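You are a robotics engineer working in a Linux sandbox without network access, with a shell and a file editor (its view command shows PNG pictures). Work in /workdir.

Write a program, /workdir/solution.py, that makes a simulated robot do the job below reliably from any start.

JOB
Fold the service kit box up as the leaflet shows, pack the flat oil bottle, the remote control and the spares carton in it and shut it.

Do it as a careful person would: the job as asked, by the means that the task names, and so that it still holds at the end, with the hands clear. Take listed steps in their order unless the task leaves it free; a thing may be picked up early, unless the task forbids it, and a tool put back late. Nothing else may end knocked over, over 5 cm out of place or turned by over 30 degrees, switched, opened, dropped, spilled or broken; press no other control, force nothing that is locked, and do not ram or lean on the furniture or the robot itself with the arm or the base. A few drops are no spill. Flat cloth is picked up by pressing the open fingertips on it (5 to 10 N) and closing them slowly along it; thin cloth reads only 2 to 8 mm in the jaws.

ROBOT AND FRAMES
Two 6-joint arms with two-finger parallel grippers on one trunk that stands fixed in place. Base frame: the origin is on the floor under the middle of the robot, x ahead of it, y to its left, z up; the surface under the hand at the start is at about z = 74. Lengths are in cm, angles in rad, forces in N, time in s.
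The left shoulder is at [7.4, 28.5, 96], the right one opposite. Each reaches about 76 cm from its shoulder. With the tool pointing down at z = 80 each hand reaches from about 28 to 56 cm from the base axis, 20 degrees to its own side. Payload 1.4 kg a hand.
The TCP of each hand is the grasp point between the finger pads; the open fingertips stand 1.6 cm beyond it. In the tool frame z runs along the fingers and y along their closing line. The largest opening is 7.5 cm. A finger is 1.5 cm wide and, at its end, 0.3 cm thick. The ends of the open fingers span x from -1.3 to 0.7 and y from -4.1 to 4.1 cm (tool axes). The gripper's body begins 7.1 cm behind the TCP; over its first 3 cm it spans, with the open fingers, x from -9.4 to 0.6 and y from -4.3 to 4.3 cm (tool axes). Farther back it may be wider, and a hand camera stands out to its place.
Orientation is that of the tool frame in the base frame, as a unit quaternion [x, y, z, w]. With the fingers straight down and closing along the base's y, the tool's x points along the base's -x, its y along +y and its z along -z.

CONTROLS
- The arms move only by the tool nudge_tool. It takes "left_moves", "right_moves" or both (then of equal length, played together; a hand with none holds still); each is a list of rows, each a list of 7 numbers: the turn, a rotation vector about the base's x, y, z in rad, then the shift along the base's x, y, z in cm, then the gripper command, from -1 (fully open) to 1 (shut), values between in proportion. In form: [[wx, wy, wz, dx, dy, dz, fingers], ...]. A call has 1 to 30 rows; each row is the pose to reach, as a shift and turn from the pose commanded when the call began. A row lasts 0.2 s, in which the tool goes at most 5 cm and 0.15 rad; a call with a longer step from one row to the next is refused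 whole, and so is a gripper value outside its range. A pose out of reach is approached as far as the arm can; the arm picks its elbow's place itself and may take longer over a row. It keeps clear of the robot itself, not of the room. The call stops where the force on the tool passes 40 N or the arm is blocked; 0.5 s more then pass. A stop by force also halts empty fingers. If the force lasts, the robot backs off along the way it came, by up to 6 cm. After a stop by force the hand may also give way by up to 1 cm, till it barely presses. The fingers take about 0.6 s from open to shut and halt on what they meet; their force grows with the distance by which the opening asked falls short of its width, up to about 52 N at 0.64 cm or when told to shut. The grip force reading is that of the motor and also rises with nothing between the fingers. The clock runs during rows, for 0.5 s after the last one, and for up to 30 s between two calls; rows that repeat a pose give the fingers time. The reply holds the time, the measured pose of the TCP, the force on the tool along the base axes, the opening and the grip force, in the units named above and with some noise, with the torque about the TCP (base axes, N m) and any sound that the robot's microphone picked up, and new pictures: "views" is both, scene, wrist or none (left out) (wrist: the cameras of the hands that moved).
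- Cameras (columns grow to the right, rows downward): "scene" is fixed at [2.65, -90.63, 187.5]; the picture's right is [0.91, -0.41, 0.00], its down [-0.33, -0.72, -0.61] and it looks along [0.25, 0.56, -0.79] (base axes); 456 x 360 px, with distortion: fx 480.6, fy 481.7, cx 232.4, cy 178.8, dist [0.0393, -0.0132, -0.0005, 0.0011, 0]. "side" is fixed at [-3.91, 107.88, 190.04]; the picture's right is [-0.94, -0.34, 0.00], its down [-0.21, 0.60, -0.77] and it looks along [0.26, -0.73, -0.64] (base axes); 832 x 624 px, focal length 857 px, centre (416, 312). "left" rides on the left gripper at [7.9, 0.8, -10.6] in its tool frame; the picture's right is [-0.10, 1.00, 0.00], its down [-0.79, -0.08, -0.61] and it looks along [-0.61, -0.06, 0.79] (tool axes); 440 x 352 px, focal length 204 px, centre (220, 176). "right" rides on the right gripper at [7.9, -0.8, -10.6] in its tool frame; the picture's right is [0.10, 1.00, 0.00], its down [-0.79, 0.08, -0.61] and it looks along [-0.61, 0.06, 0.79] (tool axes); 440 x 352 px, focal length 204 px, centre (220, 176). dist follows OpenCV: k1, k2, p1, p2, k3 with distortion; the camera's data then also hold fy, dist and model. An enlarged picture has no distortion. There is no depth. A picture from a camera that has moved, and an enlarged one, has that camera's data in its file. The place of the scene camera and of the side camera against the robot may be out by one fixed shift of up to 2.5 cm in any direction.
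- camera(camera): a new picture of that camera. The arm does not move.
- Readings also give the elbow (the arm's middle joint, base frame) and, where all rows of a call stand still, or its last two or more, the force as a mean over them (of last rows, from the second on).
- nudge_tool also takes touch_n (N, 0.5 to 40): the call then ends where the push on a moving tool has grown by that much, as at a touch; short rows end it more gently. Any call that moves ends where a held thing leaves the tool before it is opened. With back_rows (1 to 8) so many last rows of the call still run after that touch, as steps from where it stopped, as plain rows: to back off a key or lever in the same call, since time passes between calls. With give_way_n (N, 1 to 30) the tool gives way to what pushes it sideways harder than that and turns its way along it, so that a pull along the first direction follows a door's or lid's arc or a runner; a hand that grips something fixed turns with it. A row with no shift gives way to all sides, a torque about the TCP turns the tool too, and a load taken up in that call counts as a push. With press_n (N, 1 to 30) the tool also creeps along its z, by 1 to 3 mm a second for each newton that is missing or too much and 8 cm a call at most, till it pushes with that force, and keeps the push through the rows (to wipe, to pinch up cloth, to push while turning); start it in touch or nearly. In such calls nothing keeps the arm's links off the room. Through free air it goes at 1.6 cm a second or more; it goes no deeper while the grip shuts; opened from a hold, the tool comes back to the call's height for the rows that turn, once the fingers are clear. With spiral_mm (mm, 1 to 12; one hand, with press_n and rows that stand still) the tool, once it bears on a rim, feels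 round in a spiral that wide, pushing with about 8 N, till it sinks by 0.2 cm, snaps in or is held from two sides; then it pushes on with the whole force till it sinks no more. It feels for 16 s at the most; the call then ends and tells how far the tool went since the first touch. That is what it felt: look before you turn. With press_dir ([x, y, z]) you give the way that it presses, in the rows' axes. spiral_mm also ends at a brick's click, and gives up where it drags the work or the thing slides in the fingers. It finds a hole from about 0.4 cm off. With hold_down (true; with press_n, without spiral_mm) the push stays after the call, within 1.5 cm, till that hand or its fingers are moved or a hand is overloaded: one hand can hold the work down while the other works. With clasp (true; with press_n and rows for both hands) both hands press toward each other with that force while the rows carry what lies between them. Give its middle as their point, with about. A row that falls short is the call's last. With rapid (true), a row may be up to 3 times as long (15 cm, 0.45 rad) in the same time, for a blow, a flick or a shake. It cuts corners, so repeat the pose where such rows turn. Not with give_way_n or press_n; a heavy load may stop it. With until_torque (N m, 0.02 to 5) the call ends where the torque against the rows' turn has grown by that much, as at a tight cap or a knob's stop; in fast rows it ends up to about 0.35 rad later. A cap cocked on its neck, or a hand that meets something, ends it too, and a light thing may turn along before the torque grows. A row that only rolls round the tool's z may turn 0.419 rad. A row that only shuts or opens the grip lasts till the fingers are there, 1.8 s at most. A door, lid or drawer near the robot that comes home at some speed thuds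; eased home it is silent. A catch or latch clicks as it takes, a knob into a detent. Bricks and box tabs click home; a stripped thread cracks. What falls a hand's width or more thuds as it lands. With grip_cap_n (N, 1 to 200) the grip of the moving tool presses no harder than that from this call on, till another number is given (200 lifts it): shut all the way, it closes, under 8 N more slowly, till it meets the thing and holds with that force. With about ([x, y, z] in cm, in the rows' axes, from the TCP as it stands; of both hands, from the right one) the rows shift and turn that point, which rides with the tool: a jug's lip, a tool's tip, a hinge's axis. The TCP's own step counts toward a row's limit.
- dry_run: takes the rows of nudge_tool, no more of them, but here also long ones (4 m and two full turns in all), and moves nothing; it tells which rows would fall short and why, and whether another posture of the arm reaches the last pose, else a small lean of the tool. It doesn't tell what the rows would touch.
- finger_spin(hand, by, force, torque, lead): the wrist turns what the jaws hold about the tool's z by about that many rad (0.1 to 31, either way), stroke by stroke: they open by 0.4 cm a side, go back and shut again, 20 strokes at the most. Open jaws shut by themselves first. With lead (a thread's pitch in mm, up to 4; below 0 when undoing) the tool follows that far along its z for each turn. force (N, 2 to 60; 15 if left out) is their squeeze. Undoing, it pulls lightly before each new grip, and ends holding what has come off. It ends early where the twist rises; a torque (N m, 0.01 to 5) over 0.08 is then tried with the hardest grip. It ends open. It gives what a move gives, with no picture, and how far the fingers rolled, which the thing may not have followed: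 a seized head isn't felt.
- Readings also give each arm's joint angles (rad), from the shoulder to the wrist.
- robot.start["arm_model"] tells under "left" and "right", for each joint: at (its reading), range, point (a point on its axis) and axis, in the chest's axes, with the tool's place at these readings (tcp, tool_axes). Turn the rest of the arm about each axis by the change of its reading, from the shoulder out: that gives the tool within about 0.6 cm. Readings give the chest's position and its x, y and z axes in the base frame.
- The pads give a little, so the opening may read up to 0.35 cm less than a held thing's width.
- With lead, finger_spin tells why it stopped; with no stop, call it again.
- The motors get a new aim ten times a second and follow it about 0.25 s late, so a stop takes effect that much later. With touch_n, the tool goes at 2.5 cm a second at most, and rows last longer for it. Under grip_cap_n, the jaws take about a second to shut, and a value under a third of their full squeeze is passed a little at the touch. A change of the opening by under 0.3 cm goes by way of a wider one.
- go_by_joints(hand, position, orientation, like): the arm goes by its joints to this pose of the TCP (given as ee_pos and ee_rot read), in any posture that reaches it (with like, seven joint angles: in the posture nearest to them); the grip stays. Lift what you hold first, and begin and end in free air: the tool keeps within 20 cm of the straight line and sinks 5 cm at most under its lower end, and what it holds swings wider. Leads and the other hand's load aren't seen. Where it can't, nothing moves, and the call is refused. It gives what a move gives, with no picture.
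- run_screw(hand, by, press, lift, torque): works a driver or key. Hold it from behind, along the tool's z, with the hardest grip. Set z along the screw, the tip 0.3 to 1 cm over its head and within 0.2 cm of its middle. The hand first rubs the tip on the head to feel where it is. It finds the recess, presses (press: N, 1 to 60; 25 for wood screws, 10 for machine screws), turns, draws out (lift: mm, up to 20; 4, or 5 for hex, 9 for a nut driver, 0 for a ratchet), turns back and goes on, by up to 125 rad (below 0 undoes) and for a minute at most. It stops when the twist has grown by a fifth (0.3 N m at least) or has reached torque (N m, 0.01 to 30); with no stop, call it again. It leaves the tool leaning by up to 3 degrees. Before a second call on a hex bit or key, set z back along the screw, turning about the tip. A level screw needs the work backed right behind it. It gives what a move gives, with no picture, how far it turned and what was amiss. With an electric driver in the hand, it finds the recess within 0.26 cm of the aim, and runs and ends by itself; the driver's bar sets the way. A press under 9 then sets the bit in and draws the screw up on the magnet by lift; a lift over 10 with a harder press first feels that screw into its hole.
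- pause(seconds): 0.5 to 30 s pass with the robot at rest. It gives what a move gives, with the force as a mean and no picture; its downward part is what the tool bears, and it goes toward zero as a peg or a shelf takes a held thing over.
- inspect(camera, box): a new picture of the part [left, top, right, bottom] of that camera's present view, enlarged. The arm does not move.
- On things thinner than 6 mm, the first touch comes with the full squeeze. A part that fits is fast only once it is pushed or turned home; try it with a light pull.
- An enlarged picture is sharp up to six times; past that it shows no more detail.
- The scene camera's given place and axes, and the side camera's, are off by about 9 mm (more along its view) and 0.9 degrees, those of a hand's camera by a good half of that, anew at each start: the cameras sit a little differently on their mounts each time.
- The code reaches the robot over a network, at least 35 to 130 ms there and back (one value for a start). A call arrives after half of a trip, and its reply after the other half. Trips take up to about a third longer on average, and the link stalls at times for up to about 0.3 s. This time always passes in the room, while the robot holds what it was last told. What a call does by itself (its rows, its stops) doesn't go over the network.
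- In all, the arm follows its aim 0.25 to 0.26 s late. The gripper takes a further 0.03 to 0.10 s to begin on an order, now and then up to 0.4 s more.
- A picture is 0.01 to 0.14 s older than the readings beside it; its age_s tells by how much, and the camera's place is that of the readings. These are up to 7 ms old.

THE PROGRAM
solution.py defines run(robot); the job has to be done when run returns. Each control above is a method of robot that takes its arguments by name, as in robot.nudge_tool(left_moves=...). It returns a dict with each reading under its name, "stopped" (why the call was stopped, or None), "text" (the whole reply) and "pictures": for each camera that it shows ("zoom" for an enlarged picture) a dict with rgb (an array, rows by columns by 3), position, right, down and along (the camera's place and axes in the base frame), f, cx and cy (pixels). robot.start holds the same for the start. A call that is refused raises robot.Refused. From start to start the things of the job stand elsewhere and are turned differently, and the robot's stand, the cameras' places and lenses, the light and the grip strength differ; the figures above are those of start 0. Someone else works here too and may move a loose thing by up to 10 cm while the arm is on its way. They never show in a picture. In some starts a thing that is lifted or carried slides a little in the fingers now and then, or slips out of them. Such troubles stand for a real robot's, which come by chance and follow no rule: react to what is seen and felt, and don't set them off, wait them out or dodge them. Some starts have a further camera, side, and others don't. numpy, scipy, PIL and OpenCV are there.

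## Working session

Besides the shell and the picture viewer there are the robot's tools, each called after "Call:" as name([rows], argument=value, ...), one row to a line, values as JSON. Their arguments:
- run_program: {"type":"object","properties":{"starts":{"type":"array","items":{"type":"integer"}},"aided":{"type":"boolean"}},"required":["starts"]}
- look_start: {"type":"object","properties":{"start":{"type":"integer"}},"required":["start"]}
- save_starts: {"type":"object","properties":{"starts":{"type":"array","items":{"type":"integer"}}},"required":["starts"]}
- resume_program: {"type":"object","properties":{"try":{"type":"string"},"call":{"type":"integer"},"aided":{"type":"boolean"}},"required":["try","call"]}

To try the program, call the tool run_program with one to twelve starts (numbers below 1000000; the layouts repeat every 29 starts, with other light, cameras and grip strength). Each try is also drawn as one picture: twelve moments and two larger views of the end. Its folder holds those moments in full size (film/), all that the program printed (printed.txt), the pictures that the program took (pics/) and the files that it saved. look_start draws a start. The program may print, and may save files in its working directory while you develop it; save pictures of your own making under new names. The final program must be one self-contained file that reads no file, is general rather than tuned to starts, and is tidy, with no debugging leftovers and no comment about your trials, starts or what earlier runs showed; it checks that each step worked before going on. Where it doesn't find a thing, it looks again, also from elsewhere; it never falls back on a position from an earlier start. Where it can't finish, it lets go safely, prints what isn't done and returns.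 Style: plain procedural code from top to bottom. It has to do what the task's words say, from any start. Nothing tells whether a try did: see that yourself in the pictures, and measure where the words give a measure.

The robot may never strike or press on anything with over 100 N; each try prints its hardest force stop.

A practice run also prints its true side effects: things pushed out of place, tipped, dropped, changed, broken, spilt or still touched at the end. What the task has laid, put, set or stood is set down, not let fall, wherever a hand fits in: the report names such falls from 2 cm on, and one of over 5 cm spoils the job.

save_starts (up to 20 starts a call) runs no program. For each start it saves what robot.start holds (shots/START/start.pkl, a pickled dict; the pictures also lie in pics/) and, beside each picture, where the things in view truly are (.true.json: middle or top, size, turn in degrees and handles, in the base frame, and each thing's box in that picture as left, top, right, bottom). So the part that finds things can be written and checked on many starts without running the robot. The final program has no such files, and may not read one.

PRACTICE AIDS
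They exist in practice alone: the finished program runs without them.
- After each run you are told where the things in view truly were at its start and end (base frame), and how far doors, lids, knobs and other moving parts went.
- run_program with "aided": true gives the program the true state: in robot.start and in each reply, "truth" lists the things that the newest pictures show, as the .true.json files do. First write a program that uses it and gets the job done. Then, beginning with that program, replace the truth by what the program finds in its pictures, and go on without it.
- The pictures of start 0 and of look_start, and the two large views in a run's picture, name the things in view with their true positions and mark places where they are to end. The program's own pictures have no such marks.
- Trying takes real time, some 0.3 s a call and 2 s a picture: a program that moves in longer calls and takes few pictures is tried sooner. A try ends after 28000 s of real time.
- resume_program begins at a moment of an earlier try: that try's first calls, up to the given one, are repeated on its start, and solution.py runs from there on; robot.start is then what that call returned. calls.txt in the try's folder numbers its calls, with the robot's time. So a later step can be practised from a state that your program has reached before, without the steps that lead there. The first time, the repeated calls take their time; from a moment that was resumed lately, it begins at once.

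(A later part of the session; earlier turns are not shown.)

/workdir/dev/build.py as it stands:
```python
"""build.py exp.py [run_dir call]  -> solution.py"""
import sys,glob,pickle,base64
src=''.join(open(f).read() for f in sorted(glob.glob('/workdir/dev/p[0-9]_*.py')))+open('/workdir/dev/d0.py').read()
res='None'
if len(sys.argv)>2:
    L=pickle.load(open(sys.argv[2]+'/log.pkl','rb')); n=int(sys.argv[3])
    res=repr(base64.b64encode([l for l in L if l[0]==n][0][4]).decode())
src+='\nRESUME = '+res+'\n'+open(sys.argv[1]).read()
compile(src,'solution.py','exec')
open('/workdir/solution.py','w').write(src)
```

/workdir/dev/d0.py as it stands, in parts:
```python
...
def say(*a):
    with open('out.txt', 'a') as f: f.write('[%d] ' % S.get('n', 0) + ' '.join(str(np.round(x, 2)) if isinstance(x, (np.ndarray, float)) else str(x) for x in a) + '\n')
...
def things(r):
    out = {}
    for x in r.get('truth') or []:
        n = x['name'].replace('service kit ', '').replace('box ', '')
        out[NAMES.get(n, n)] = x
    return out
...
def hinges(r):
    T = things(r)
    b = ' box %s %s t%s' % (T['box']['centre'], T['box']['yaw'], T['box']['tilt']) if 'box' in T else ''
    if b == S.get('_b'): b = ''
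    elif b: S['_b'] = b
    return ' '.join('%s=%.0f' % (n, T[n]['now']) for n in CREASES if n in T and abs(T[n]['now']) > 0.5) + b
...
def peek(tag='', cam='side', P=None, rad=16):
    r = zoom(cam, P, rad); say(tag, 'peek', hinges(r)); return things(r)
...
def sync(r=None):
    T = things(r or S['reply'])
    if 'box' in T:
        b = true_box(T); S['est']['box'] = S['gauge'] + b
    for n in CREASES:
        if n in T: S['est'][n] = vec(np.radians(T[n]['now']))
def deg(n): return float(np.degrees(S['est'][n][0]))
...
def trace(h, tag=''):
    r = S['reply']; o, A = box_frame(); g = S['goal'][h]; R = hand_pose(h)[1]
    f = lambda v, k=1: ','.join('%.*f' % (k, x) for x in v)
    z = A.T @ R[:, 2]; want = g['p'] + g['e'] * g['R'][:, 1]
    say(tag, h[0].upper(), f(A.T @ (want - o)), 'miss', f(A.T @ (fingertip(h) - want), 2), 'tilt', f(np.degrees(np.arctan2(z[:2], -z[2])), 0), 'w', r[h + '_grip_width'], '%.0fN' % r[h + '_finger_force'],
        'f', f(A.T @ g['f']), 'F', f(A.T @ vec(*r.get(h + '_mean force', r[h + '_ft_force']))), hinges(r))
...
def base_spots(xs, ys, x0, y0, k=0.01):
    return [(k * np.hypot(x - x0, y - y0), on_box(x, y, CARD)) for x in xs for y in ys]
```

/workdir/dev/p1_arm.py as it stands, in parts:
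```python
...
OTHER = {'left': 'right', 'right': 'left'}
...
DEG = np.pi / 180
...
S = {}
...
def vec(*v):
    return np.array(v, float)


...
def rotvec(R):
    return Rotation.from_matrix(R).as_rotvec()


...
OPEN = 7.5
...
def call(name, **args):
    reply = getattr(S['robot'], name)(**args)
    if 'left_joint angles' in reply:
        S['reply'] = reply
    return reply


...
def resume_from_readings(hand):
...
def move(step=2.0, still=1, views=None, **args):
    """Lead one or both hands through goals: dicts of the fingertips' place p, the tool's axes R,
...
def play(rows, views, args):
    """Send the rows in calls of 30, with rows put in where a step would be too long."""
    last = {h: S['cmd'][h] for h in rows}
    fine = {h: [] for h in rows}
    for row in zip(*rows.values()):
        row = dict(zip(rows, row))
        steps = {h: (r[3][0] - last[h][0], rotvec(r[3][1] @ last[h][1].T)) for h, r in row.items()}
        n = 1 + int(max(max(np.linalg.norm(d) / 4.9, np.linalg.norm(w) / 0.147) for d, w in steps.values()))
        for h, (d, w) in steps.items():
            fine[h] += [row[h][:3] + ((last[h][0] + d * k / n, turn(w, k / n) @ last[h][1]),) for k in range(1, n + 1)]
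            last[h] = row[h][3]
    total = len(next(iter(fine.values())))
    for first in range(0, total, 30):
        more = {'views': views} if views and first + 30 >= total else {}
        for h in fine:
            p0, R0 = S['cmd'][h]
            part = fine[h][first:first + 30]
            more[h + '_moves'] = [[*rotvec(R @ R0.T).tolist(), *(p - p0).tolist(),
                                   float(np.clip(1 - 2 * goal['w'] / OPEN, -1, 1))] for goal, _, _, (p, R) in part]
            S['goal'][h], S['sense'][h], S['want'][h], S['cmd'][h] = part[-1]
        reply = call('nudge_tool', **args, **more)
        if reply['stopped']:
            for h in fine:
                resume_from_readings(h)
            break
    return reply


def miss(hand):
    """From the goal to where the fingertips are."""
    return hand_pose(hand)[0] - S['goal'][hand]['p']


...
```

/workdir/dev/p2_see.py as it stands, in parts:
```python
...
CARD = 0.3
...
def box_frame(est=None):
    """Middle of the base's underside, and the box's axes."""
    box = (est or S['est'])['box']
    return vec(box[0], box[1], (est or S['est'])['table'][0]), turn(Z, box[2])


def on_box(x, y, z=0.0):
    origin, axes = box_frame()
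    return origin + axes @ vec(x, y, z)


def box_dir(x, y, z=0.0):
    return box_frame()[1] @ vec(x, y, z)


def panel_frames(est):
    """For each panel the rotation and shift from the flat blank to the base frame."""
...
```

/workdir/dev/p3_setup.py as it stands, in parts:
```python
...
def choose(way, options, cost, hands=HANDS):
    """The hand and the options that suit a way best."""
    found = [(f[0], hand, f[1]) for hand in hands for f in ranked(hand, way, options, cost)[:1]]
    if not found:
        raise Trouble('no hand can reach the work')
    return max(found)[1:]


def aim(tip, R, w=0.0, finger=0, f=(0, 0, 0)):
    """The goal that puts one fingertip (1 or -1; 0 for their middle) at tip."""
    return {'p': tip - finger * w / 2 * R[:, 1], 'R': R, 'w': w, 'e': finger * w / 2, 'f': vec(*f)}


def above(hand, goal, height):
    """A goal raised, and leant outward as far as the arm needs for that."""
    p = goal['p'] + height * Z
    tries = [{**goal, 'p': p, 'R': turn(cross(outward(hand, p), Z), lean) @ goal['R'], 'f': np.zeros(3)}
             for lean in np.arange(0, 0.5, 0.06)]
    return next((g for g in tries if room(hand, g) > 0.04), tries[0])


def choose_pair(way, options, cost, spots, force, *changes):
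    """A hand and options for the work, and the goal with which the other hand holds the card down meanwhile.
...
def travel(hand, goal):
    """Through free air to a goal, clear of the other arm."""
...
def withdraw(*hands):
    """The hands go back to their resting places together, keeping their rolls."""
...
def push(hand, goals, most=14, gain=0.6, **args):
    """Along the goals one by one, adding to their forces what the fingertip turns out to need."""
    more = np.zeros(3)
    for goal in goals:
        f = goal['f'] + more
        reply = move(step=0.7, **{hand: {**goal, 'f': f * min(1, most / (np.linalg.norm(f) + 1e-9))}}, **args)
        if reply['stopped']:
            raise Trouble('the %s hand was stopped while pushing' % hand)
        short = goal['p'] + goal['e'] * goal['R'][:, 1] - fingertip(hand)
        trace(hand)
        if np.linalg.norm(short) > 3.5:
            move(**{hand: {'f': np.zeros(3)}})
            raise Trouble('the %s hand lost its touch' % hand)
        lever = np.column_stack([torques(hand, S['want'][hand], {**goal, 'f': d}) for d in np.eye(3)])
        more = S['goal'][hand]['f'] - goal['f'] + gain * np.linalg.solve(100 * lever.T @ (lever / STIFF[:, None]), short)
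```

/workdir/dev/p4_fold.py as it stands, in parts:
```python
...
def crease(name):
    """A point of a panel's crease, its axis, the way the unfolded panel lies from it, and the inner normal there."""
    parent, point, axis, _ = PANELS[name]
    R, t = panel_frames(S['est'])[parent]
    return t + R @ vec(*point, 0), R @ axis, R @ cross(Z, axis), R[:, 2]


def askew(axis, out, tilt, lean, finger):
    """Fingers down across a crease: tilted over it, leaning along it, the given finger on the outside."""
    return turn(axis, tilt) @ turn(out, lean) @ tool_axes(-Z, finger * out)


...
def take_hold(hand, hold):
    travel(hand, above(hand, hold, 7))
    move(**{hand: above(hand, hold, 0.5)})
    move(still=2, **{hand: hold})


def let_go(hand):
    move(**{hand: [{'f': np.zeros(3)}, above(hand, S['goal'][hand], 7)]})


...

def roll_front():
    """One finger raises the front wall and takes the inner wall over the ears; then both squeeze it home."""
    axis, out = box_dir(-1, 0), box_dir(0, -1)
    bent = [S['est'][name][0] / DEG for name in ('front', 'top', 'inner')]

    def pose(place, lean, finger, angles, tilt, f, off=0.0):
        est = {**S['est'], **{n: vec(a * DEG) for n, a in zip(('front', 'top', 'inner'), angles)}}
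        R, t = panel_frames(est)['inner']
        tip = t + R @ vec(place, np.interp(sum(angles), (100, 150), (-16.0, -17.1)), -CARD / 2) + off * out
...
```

```bash
cd /workdir && python3 - <<'EOF'
s=open('dev/p4_fold.py').read()
a=s.index("def roll_front")
s=s[:a]+'''def stand_up(name):
    """One fingertip holds the base down while the other finger presses a side wall upright."""
    at, axis, out, up = crease(name)

    def pose(place, tilt, lean, finger, w, force=0):
        R = askew(axis, out, tilt, lean, finger)
        return aim(at + place * box_dir(0, 1) - 1.5 * out + CARD / 2 * up, R, w, -finger, -force * Z)

    hand, option = choose(lambda hand, *o: [pose(*o, 4.5, 10), above(hand, pose(*o, 4.5), 7)],
                          ((-2, 0, 2), (0.03, 0.1, 0.2, 0.3), np.arange(-0.6, 0.61, 0.15), (1, -1)),
                          lambda hand, place, tilt, lean, finger: 0.01 * abs(place) + 0.4 * lean ** 2 + 0.3 * tilt)
    say('stand', name, hand, option)
    withdraw(OTHER[hand])
    travel(hand, above(hand, pose(*option, 5), 8))
    move(**{hand: [pose(*option, 5), pose(*option, 5, 10)]}, views=V); trace(hand)
    shut = 1.5 * np.cos(option[1]) - 4.7 * np.sin(option[1]) - 0.2
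    move(step=0.5, still=4, **{hand: pose(*option, max(shut, 0.5), 10)}, grip_cap_n=4, views=V); trace(hand)
    move(step=0.7, **{hand: [pose(*option, 4.5, 10), pose(*option, 4.5)]}, grip_cap_n=200)
    move(**{hand: above(hand, pose(*option, 4.5), 8)}, views=V); trace(hand)


def roll_front():
    """One finger raises the front wall and takes the inner wall over the ears; then both squeeze it home."""
    axis, out = box_dir(-1, 0), box_dir(0, -1)
    bent = [S['est'][name][0] / DEG for name in ('front', 'top', 'inner')]

    def pose(place, lean, finger, angles, tilt, f, off=0.0):
        est = {**S['est'], **{n: vec(a * DEG) for n, a in zip(('front', 'top', 'inner'), angles)}}
        R, t = panel_frames(est)['inner']
        tip = t + R @ vec(place, np.interp(sum(angles), (100, 150), (-16.0, -17.0)), -CARD / 2) + off * out
        w = np.interp(sum(angles), (80, 110), (2, 5.5))
        if sum(angles) > 190:
            w = (on_box(0, -8.3) - tip) @ out / np.cos(tilt * DEG)
        return aim(tip, askew(axis, out, tilt * DEG, lean, finger), w, -finger, box_dir(0, *f))

    def way(hand, *o):
        return [pose(*o, bent, -25, (0, 0), 3.3), pose(*o, bent, -25, (0, 0)), pose(*o, (70, bent[1] + 4, bent[2] + 4), -22, (1.5, 0)),
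                pose(*o, (87, bent[1] + 9, bent[2] + 9), -15, (3, -1)), pose(*o, (90, 28, 16), -15, (4, -4)),
                pose(*o, (90, 52, 20), -15, (3, -6.5)), pose(*o, (90, 72, 22), -15, (2.5, -8)),
                pose(*o, (90, 90, 26), -15, (2.5, -8)), pose(*o, (90, 95, 38), -12, (3, -8)),
                pose(*o, (90, 95, 55), -6, (3, -6)), pose(*o, (90, 92, 75), -2, (3, -4)), pose(*o, (90, 90, 90), 0, (3, -3))]

    hand, option, hold = choose_pair(lambda *o: way(*o)[::2], ((-1.5, 0, 1.5), np.arange(-0.45, 0.46, 0.15), (1, -1)),
                                     lambda hand, place, lean, finger: 0.01 * abs(place) + 0.5 * lean ** 2,
                                     base_spots((-3, 0, 3), (1, 3, 5, 7), 0, 0), 22)
    say('roll', hand, option, 'hold', box_frame()[1].T @ (hold['p'] - on_box(0, 0)), hold['R'][:, 2])
    goals = way(hand, *option)
    withdraw()
    take_hold(OTHER[hand], hold); trace(OTHER[hand])
    travel(hand, above(hand, goals[0], 5))
    move(**{hand: goals[0]}, views=V); trace(hand)
    push(hand, goals[1:], views=V, gain=0.4)
    move(still=4, **{hand: {'w': 0}}, views=V); trace(hand)
    peek()
    move(still=2, **{hand: [{'w': 3, 'f': np.zeros(3)}]}, views=V); trace(hand)
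    move(**{hand: above(hand, S['goal'][hand], 11)}, views=V); trace(hand)
    let_go(OTHER[hand])
'''
open('dev/p4_fold.py','w').write(s)
s=open('dev/p1_arm.py').read()
a=s.index("    total = len(next(iter(fine.values())))"); b=s.index("def miss(")
s=s[:a]+'''    total = len(next(iter(fine.values())))
    for first in range(0, total, 30):
        more = {'views': views} if views and first + 30 >= total else {}
        for h in fine:
            p0, R0 = S['cmd'][h]
            part = fine[h][first:first + 30]
            more[h + '_moves'] = [[*rotvec(R @ R0.T).tolist(), *(p - p0).tolist(),
                                   float(np.clip(1 - 2 * goal['w'] / OPEN, -1, 1))] for goal, _, _, (p, R) in part]
            S['goal'][h], S['sense'][h], S['want'][h], S['cmd'][h] = part[-1]
        reply = call('nudge_tool', **args, **more)
        if reply['stopped']:
            for h in fine:
                resume_from_readings(h)
            break
    return reply


'''+s[b:]
open('dev/p1_arm.py','w').write(s)
s=open('dev/p3_setup.py').read()
s=s.replace("""        reply = move(step=0.7, **{hand: {**goal, 'f': f * min(1, most / (np.linalg.norm(f) + 1e-9))}}, **args)
        if reply['stopped']:
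""","""        goal_now = {**goal, 'f': f * min(1, most / (np.linalg.norm(f) + 1e-9))}
        reply = move(step=0.7, **{hand: goal_now}, **args)
        if 'held thing' in (reply['stopped'] or ''):
            reply = move(step=0.7, **{hand: goal_now}, **args)
        if reply['stopped'] and 'held thing' not in reply['stopped']:
""")
open('dev/p3_setup.py','w').write(s)
EOF
cat > dev/e28.py <<'EOF'
def main(robot):
    sync(call('camera',camera='side'))
    let_go('left')
    stand_up('side+'); stand_up('side-'); sync(call('camera',camera='side')); say(hinges(S['reply']))
    roll_front()
    withdraw(); peek()
EOF
python3 dev/build.py dev/e28.py runs/036_start7 216 && python3 dev/mock.py 7 runs/036_start7 216
```

```text
[218] stand side+ right (-2, 0.03, np.float64(0.15000000000000013), -1)
[224] stand side- right (0, 0.03, np.float64(1.1102230246251565e-16), 1)
[230] 
[230] roll right (0, np.float64(-1.1102230246251565e-16), -1) hold [0.  7.  0.3] [ 0.04 -0.03 -1.  ]
[249]  peek 
[254]  peek 
 cpu 1.9 sim 71 calls 34
```

Call:
resume_program(try="036_start7", call=216, aided=true)

```text
start 7: the program ran to its end; ended at 556 s after 38 calls; force stops 0; side effects: none; picture: runs/038_start7/film.png
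truly, at the start (base frame, cm): service kit box middle [41.3, -7.9, 74.1], turned -10.0 degrees; flat oil bottle middle [42.3, -39.9, 75.0], turned 101.0 degrees; service kit box inside top [41.3, -7.7, 74.3], turned -10.0 degrees; remote control middle [30.0, -34.9, 74.8], turned -107.0 degrees; spares carton middle [30.3, 27.5, 75.0], turned -177.0 degrees; service kit box left back ear middle [30.9, 4.7, 74.1], turned to 0.0 degrees (shut 90.0, open 0.0); service kit box inner wall middle [38.4, -23.6, 74.1], turned to -0.0 degrees (shut 90.0, open 0.0); service kit box wall top middle [38.9, -21.0, 74.1], turned to -0.0 degrees (shut 90.0, open 0.0); service kit box front wall middle [39.4, -18.3, 74.1], turned to -0.0 degrees (shut 90.0, open 0.0); service kit box left side middle [28.9, -5.6, 74.1], turned to 0.0 degrees (shut 90.0, open 0.0); service kit box left front ear middle [27.0, -16.2, 74.1], turned to -0.0 degrees (shut 90.0, open 0.0); service kit box left lid wing middle [33.7, 14.8, 74.1], turned to 0.0 degrees (shut 90.0, open 0.0); service kit box back wall middle [43.2, 2.5, 74.1], turned to -0.0 degrees (shut 90.0, open 0.0); service kit box right front ear middle [51.7, -20.7, 74.1], turned to -0.0 degrees (shut 90.0, open 0.0); service kit box lid middle [45.0, 12.4, 74.1], turned to 0.0 degrees (shut 90.0, open 0.0); service kit box right side middle [53.7, -10.1, 74.1], turned to 0.0 degrees (shut 90.0, open 0.0)
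truly, at the end (base frame, cm): service kit box middle [41.3, -8.1, 74.1], turned -11.0 degrees; flat oil bottle middle [42.3, -39.9, 75.0], turned 101.0 degrees; service kit box inside top [41.4, -7.9, 74.3], turned -11.0 degrees; remote control middle [30.0, -34.9, 74.8], turned -107.0 degrees; spares carton middle [30.3, 27.5, 75.0], turned -177.0 degrees; service kit box inner wall middle [39.6, -17.0, 80.1], turned to 31.9 degrees (shut 90.0, open 0.0); service kit box wall top middle [39.2, -18.9, 78.2], turned to 55.8 degrees (shut 90.0, open 0.0); service kit box left front ear middle [32.6, -14.6, 76.7], turned to 85.5 degrees (shut 90.0, open 0.0); service kit box left lid wing middle [34.0, 14.7, 74.2], turned to 0.1 degrees (shut 90.0, open 0.0); service kit box front wall middle [39.5, -17.5, 76.0], turned to 51.6 degrees (shut 90.0, open 0.0); service kit box lid flap middle [47.1, 21.6, 74.2], turned to 0.0 degrees (shut 90.0, open 0.0); red lead middle [31.0, 46.7, 74.3]; service kit box right front ear middle [46.9, -17.3, 76.6], turned to 87.1 degrees (shut 90.0, open 0.0); service kit box lid middle [45.3, 12.2, 74.2], turned to -0.4 degrees (shut 90.0, open 0.0); service kit box left side middle [31.3, -6.1, 76.6], turned to 87.7 degrees (shut 90.0, open 0.0); service kit box left back ear middle [35.5, 1.7, 76.6], turned to 76.1 degrees (shut 90.0, open 0.0)
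truly, parts that move: service kit box left back ear turns from 90 (shut) to 0 (open) degrees: 0 at the start, -13.8 to 132.9 on the way, 76.1 at the end; service kit box inner wall turns from 90 (shut) to 0 (open) degrees: -0 at the start, -0 to 60.5 on the way, 31.9 at the end; service kit box wall top turns from 90 (shut) to 0 (open) degrees: -0 at the start, -1.2 to 98 on the way, 55.8 at the end; service kit box front wall turns from 90 (shut) to 0 (open) degrees: -0 at the start, -0.2 to 90.6 on the way, 51.6 at the end; service kit box left side turns from 90 (shut) to 0 (open) degrees: 0 at the start, 0 to 92 on the way, 87.7 at the end; service kit box left front ear turns from 90 (shut) to 0 (open) degrees: -0 at the start, -13.9 to 135.8 on the way, 85.5 at the end; service kit box left lid wing turns from 90 (shut) to 0 (open) degrees: 0 at the start, 0 to 0.1 on the way, 0.1 at the end; service kit box back wall turns from 90 (shut) to 0 (open) degrees: -0 at the start, -0 to 0.4 on the way, 0.3 at the end
```

```bash
cd /workdir; cat runs/038*/out.txt | sed 's/ w 0.0 4.N//; s/rear.=[-0-9]* *//g' | cut -c1-200
```

```text
[218] stand side+ right (-2, 0.03, np.float64(0.15000000000000013), -1)
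[221]  R 8.6,-2.0,0.3 miss 0.16,-0.29,0.18 tilt 1,8 w 5.02 0N f 0.0,0.0,-10.0 F -1.5,-0.4,11.3 front=44 top=1 inner=9 side+=82 ear+=78 side-=78 ear-=78 box [41.2, -8.1, 74.1] -11.0 t0
[222]  R 8.6,-2.0,0.3 miss 0.67,-0.22,0.05 tilt 2,9 w 1.98 0N f 0.0,0.0,-10.0 F 2.1,0.1,7.1 front=41 top=1 inner=9 side+=86 ear+=83 side-=78 ear-=78 box [41.4, -8.2, 74.1] -11.0 t0
[224]  R 8.6,-2.0,8.3 miss 0.04,-0.47,-0.09 tilt 1,8 w 4.48 0N f 0.0,0.0,0.0 F 0.3,0.1,-1.1 front=41 top=1 inner=9 side+=90 ear+=86 side-=78 ear-=78 box [41.2, -8.1, 74.1] -11.0 t0
[224] stand side- right (0, 0.03, np.float64(1.1102230246251565e-16), 1)
[226]  R -8.6,0.0,0.3 miss 0.29,-0.02,0.16 tilt -2,-0 w 5.0 0N f 0.0,0.0,-10.0 F 0.2,-0.4,11.1 front=41 top=1 inner=9 side+=90 ear+=86 side-=78 ear-=78 
[227]  R -8.6,0.0,0.3 miss -0.31,-0.14,0.09 tilt -4,-1 w 1.92 6N f 0.0,0.0,-10.0 F -3.1,-0.4,11.9 front=40 top=1 inner=9 side+=89 ear+=86 side-=92 ear-=89 box [41.0, -8.1, 74.1] -11.0 t0
[229]  R -8.6,0.0,8.3 miss 0.34,-0.10,0.07 tilt -2,0 w 4.48 0N f 0.0,0.0,0.0 F 0.7,1.4,-1.4 front=40 top=1 inner=9 side+=89 ear+=85 side-=88 ear-=84 box [41.3, -8.1, 74.1] -11.0 t0
[230] front=40 top=1 inner=9 side+=89 ear+=85 side-=88 ear-=84 
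[230] roll right (0, np.float64(-1.1102230246251565e-16), -1) hold [-3.   7.   0.3] [ 0.04 -0.03 -1.  ]
[234]  L -3.0,7.0,0.3 miss 0.06,-0.02,-0.25 tilt 3,-2 f 0.0,0.0,-22.0 F 0.5,-0.2,24.8 front=40 top=1 side+=89 ear+=85 side-=88 ear-=84 
[236]  R 0.0,-17.3,5.4 miss -0.07,-0.08,-0.06 tilt -0,25 w 2.04 0N f 0.0,0.0,0.0 F 0.4,0.8,0.5 front=40 top=1 inner=9 side+=89 ear+=85 side-=88 ear-=84 
[237]  R 0.0,-14.0,5.4 miss -0.07,-0.25,-0.07 tilt -0,25 w 2.04 0N f 0.0,0.0,0.0 F -1.1,-1.0,-0.4 front=48 top=2 inner=9 side+=88 ear+=86 side-=86 ear-=84 
[238]  R -0.0,-10.2,7.7 miss -0.01,0.04,-0.12 tilt -0,22 w 2.92 0N f 0.0,1.8,-0.1 F -0.7,-1.3,-1.8 front=76 top=2 inner=9 side+=88 ear+=88 side-=85 ear-=88 
[239]  R -0.0,-7.3,8.1 miss 0.04,0.03,-0.08 tilt 0,16 w 5.52 0N f 0.0,3.1,-0.8 F -1.8,-2.9,-0.3 front=90 top=8 inner=15 side+=88 ear+=90 side-=85 ear-=90 
[240]  R -0.0,-5.8,7.9 miss -0.04,-0.34,-0.37 tilt -0,15 w 5.52 0N f 0.0,4.1,-3.6 F -2.2,-5.4,3.3 front=91 top=22 inner=22 side+=88 ear+=90 side-=85 ear-=91 
[241]  R -0.0,-4.5,6.6 miss -0.01,-0.50,-0.62 tilt 0,14 w 5.52 0N f -0.0,3.2,-5.7 F -1.9,-4.3,4.3 front=91 top=53 inner=22 side+=88 ear+=90 side-=86 ear-=94 
[242]  R -0.0,-4.2,5.1 miss 0.19,-0.25,-0.48 tilt 1,14 w 5.54 0N f -0.1,2.8,-6.4 F 0.0,-1.9,5.8 front=91 top=78 inner=22 side+=89 ear+=90 side-=88 ear-=95 
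[243]  R -0.0,-4.4,3.6 miss 0.06,0.05,-0.04 tilt 0,15 w 4.02 1N f -0.3,2.7,-5.6 F 0.1,-1.6,5.7 front=90 top=92 inner=21 side+=90 ear+=90 side-=90 ear-=93 
[244]  R -0.0,-4.9,2.7 miss 0.03,0.02,0.19 tilt 0,12 w 3.26 6N f -0.3,3.2,-5.5 F -1.1,-3.0,6.6 front=90 top=98 inner=30 side+=90 ear+=90 side-=90 ear-=91 
[245]  R -0.0,-5.7,2.1 miss 0.02,0.16,0.39 tilt 0,7 w 2.68 4N f -0.3,3.3,-3.9 F -2.2,-4.2,5.2 front=90 top=98 inner=44 side+=90 ear+=90 side-=90 ear-=90 
[246]  R 0.0,-6.6,1.7 miss -0.00,0.20,0.53 tilt -0,3 w 1.9 17N f -0.3,3.3,-2.6 F -2.4,-5.0,5.6 front=90 top=97 inner=59 side+=90 ear+=90 side-=90 ear-=90 
[247]  R 0.0,-7.3,1.6 miss 0.05,0.50,0.62 tilt -0,2 w 1.84 50N f -0.2,3.3,-2.5 F -3.5,-6.5,5.0 front=90 top=97 inner=60 side+=90 ear+=90 side-=90 ear-=90 
[248]  R 0.0,-7.3,1.6 miss 0.03,0.48,0.63 tilt -0,2 w 1.8 48N f -0.2,3.3,-2.5 F -2.0,-6.6,4.8 front=89 top=97 inner=60 side+=90 ear+=90 side-=90 ear-=90 
[249]  peek front=89 top=97 inner=60 side+=90 ear+=90 side-=90 ear-=90 
[250]  R 0.0,-7.3,1.6 miss 0.26,0.66,0.55 tilt 0,2 w 2.78 2N f 0.0,0.0,0.0 F 0.1,0.2,2.0 front=88 top=94 inner=51 side+=90 ear+=90 side-=90 ear-=90 
[251]  R 0.0,-7.3,12.6 miss -0.07,-0.15,-0.00 tilt 0,-0 w 3.0 0N f 0.0,0.0,0.0 F -1.5,-1.9,-1.1 front=52 top=56 inner=32 side+=90 ear+=87 side-=88 ear-=86 
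[254]  peek front=52 top=56 inner=32 ear+=87 side-=88 ear-=86 
```

```bash
cd /workdir && cat > dev/e29.py <<'EOF'
def main(robot):
    axis, out = box_dir(-1, 0), box_dir(0, -1)
    P = lambda y, z, tilt, w, f=(0, 0): aim(on_box(0, y, z), askew(axis, out, tilt * DEG, 0, -1), w, 1, box_dir(0, *f))
    trace('right')
    for tilt, z, up in ((8, 0.9, 0), (16, 0.9, 4), (25, 0.9, 4)):
        k = 4.2 * np.sin(tilt * DEG)
        move(step=.5, still=2, right=P(-5.3, z + .2, tilt, 3.0 + k, (2, 0)), views=V); trace('right')
        for y in (-6.0, -6.6, -7.3):
            move(step=.5, still=3, right=P(y, z, tilt, max(y + 8.3 + k - .9, 0), (2, up)), views=V); trace('right')
        if deg('inner') > 75 or things(S['reply'])['inner']['now'] > 75: break
    peek()
    move(step=.5, still=3, right=P(-7.3, z, 0, 0, (1, 0)), views=V); trace('right')
    move(still=2, right={'w': 3, 'f': np.zeros(3)}, views=V); trace('right')
    move(right=above('right', S['goal']['right'], 11), views=V); trace('right')
    peek()
EOF
python3 dev/build.py dev/e29.py runs/038_start7 245
```

```text
(no output)
```

Call:
resume_program(try="038_start7", call=245, aided=true)

```text
start 7: the program ran to its end; ended at 555 s after 9 calls; force stops 0; side effects: kit box is still touched; picture: runs/039_start7/film.png
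truly, at the start (base frame, cm): service kit box middle [41.3, -7.9, 74.1], turned -10.0 degrees; flat oil bottle middle [42.3, -39.9, 75.0], turned 101.0 degrees; service kit box inside top [41.3, -7.7, 74.3], turned -10.0 degrees; remote control middle [30.0, -34.9, 74.8], turned -107.0 degrees; spares carton middle [30.3, 27.5, 75.0], turned -177.0 degrees; service kit box left back ear middle [30.9, 4.7, 74.1], turned to 0.0 degrees (shut 90.0, open 0.0); service kit box inner wall middle [38.4, -23.6, 74.1], turned to -0.0 degrees (shut 90.0, open 0.0); service kit box wall top middle [38.9, -21.0, 74.1], turned to -0.0 degrees (shut 90.0, open 0.0); service kit box front wall middle [39.4, -18.3, 74.1], turned to -0.0 degrees (shut 90.0, open 0.0); service kit box left side middle [28.9, -5.6, 74.1], turned to 0.0 degrees (shut 90.0, open 0.0); service kit box left front ear middle [27.0, -16.2, 74.1], turned to -0.0 degrees (shut 90.0, open 0.0); service kit box left lid wing middle [33.7, 14.8, 74.1], turned to 0.0 degrees (shut 90.0, open 0.0); service kit box back wall middle [43.2, 2.5, 74.1], turned to -0.0 degrees (shut 90.0, open 0.0); service kit box right front ear middle [51.7, -20.7, 74.1], turned to -0.0 degrees (shut 90.0, open 0.0); service kit box lid middle [45.0, 12.4, 74.1], turned to 0.0 degrees (shut 90.0, open 0.0); service kit box right side middle [53.7, -10.1, 74.1], turned to 0.0 degrees (shut 90.0, open 0.0)
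truly, at the end (base frame, cm): service kit box middle [41.4, -8.0, 74.1], turned -11.0 degrees; flat oil bottle middle [42.3, -39.9, 75.0], turned 101.0 degrees; service kit box inside top [41.4, -7.8, 74.3], turned -11.0 degrees; remote control middle [30.0, -34.9, 74.8], turned -107.0 degrees; spares carton middle [30.3, 27.5, 75.0], turned -177.0 degrees; service kit box back wall middle [43.3, 2.4, 74.2], turned to 0.4 degrees (shut 90.0, open 0.0); service kit box left back ear middle [35.5, 1.8, 76.6], turned to 76.1 degrees (shut 90.0, open 0.0); service kit box inner wall middle [39.8, -16.4, 79.0], turned to 62.7 degrees (shut 90.0, open 0.0); service kit box wall top middle [39.4, -18.8, 78.3], turned to 55.2 degrees (shut 90.0, open 0.0); service kit box left side middle [31.3, -6.1, 76.6], turned to 87.7 degrees (shut 90.0, open 0.0); service kit box right back ear middle [50.3, -1.2, 76.6], turned to 79.9 degrees (shut 90.0, open 0.0); service kit box front wall middle [39.6, -17.4, 76.1], turned to 52.0 degrees (shut 90.0, open 0.0); service kit box left front ear middle [32.7, -14.5, 76.7], turned to 85.6 degrees (shut 90.0, open 0.0); service kit box right front ear middle [47.1, -17.1, 76.6], turned to 87.1 degrees (shut 90.0, open 0.0); service kit box lid middle [45.2, 12.3, 74.2], turned to -0.4 degrees (shut 90.0, open 0.0); service kit box right side middle [51.4, -9.8, 76.6], turned to 89.6 degrees (shut 90.0, open 0.0)
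truly, parts that move: service kit box left back ear turns from 90 (shut) to 0 (open) degrees: 0 at the start, 0 to 76.3 on the way, 76.1 at the end; service kit box inner wall turns from 90 (shut) to 0 (open) degrees: -0 at the start, -0 to 114.5 on the way, 62.7 at the end; service kit box wall top turns from 90 (shut) to 0 (open) degrees: -0 at the start, -0 to 98 on the way, 55.2 at the end; service kit box front wall turns from 90 (shut) to 0 (open) degrees: -0 at the start, -0 to 90.6 on the way, 52 at the end; service kit box left side turns from 90 (shut) to 0 (open) degrees: 0 at the start, 0 to 92 on the way, 87.7 at the end; service kit box left front ear turns from 90 (shut) to 0 (open) degrees: -0 at the start, -0 to 94.9 on the way, 85.6 at the end; service kit box left lid wing turns from 90 (shut) to 0 (open) degrees: 0 at the start, 0 to 0.1 on the way, 0.1 at the end; service kit box back wall turns from 90 (shut) to 0 (open) degrees: -0 at the start, -0 to 0.6 on the way, 0.4 at the end
```

```bash
cd /workdir; cat runs/039*/out.txt | sed 's/ w 0.0 4.N//; s/rear.=[-0-9]* *//g' | cut -c1-200
```

```text
[245]  R -0.0,-5.7,2.1 miss 0.02,0.16,0.39 tilt 0,7 w 2.68 4N f -0.3,3.3,-3.9 F -2.7,-5.2,5.2 front=90 top=98 inner=44 side+=90 ear+=90 side-=90 ear-=90 box [41.3, -8.1, 74.1] -11.0 t0
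[246]  R 0.0,-5.3,1.1 miss 0.12,0.22,0.57 tilt -0,-7 w 3.42 6N f -0.0,2.0,0.0 F -2.0,-3.2,2.3 front=90 top=97 inner=46 side+=90 ear+=90 side-=90 ear-=90 
[247]  R 0.0,-6.0,0.9 miss 0.09,-0.41,0.95 tilt -1,-8 w 2.1 14N f -0.0,2.0,0.0 F -1.6,-6.7,5.9 front=91 top=83 inner=79 side+=90 ear+=92 side-=90 ear-=92 box [41.4, -8.0, 74.1] -11.0 t0
[248]  R 0.0,-6.6,0.9 miss 0.09,-0.16,1.07 tilt -1,-7 w 1.54 18N f -0.0,2.0,0.0 F 0.6,-3.9,3.8 front=91 top=71 inner=99 side+=90 ear+=92 side-=90 ear-=92 box [41.4, -8.0, 74.2] -11.0 t0
[249]  R 0.0,-7.3,0.9 miss 0.20,-0.00,1.18 tilt -1,-7 w 1.0 36N f -0.0,2.0,0.0 F 0.7,-3.1,4.2 front=90 top=68 inner=112 back=1 side+=90 ear+=90 side-=90 ear-=90 
[250]  peek front=90 top=68 inner=112 back=1 side+=90 ear+=90 side-=90 ear-=90 
[251]  R 0.0,-7.3,0.9 miss 0.22,-0.27,1.07 tilt 0,-0 w 0.84 53N f -0.0,1.0,0.0 F 3.5,0.0,3.8 front=90 top=65 inner=114 side+=90 ear+=90 side-=90 ear-=90 box [41.4, -8.0, 74.1] -11.0 t0
[252]  R 0.0,-7.3,0.9 miss 0.52,0.09,0.88 tilt 1,1 w 3.0 0N f 0.0,0.0,0.0 F -0.3,0.6,1.5 front=87 top=70 inner=84 side+=90 ear+=89 side-=90 ear-=90 
[253]  R 0.0,-7.3,11.9 miss 0.07,-0.46,0.01 tilt 0,-0 w 2.98 0N f 0.0,0.0,0.0 F -0.4,0.3,-1.2 front=52 top=55 inner=63 side+=90 ear+=87 side-=88 ear-=86 
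[254]  peek front=52 top=55 inner=63 side+=90 ear+=87 side-=88 ear-=86 
```

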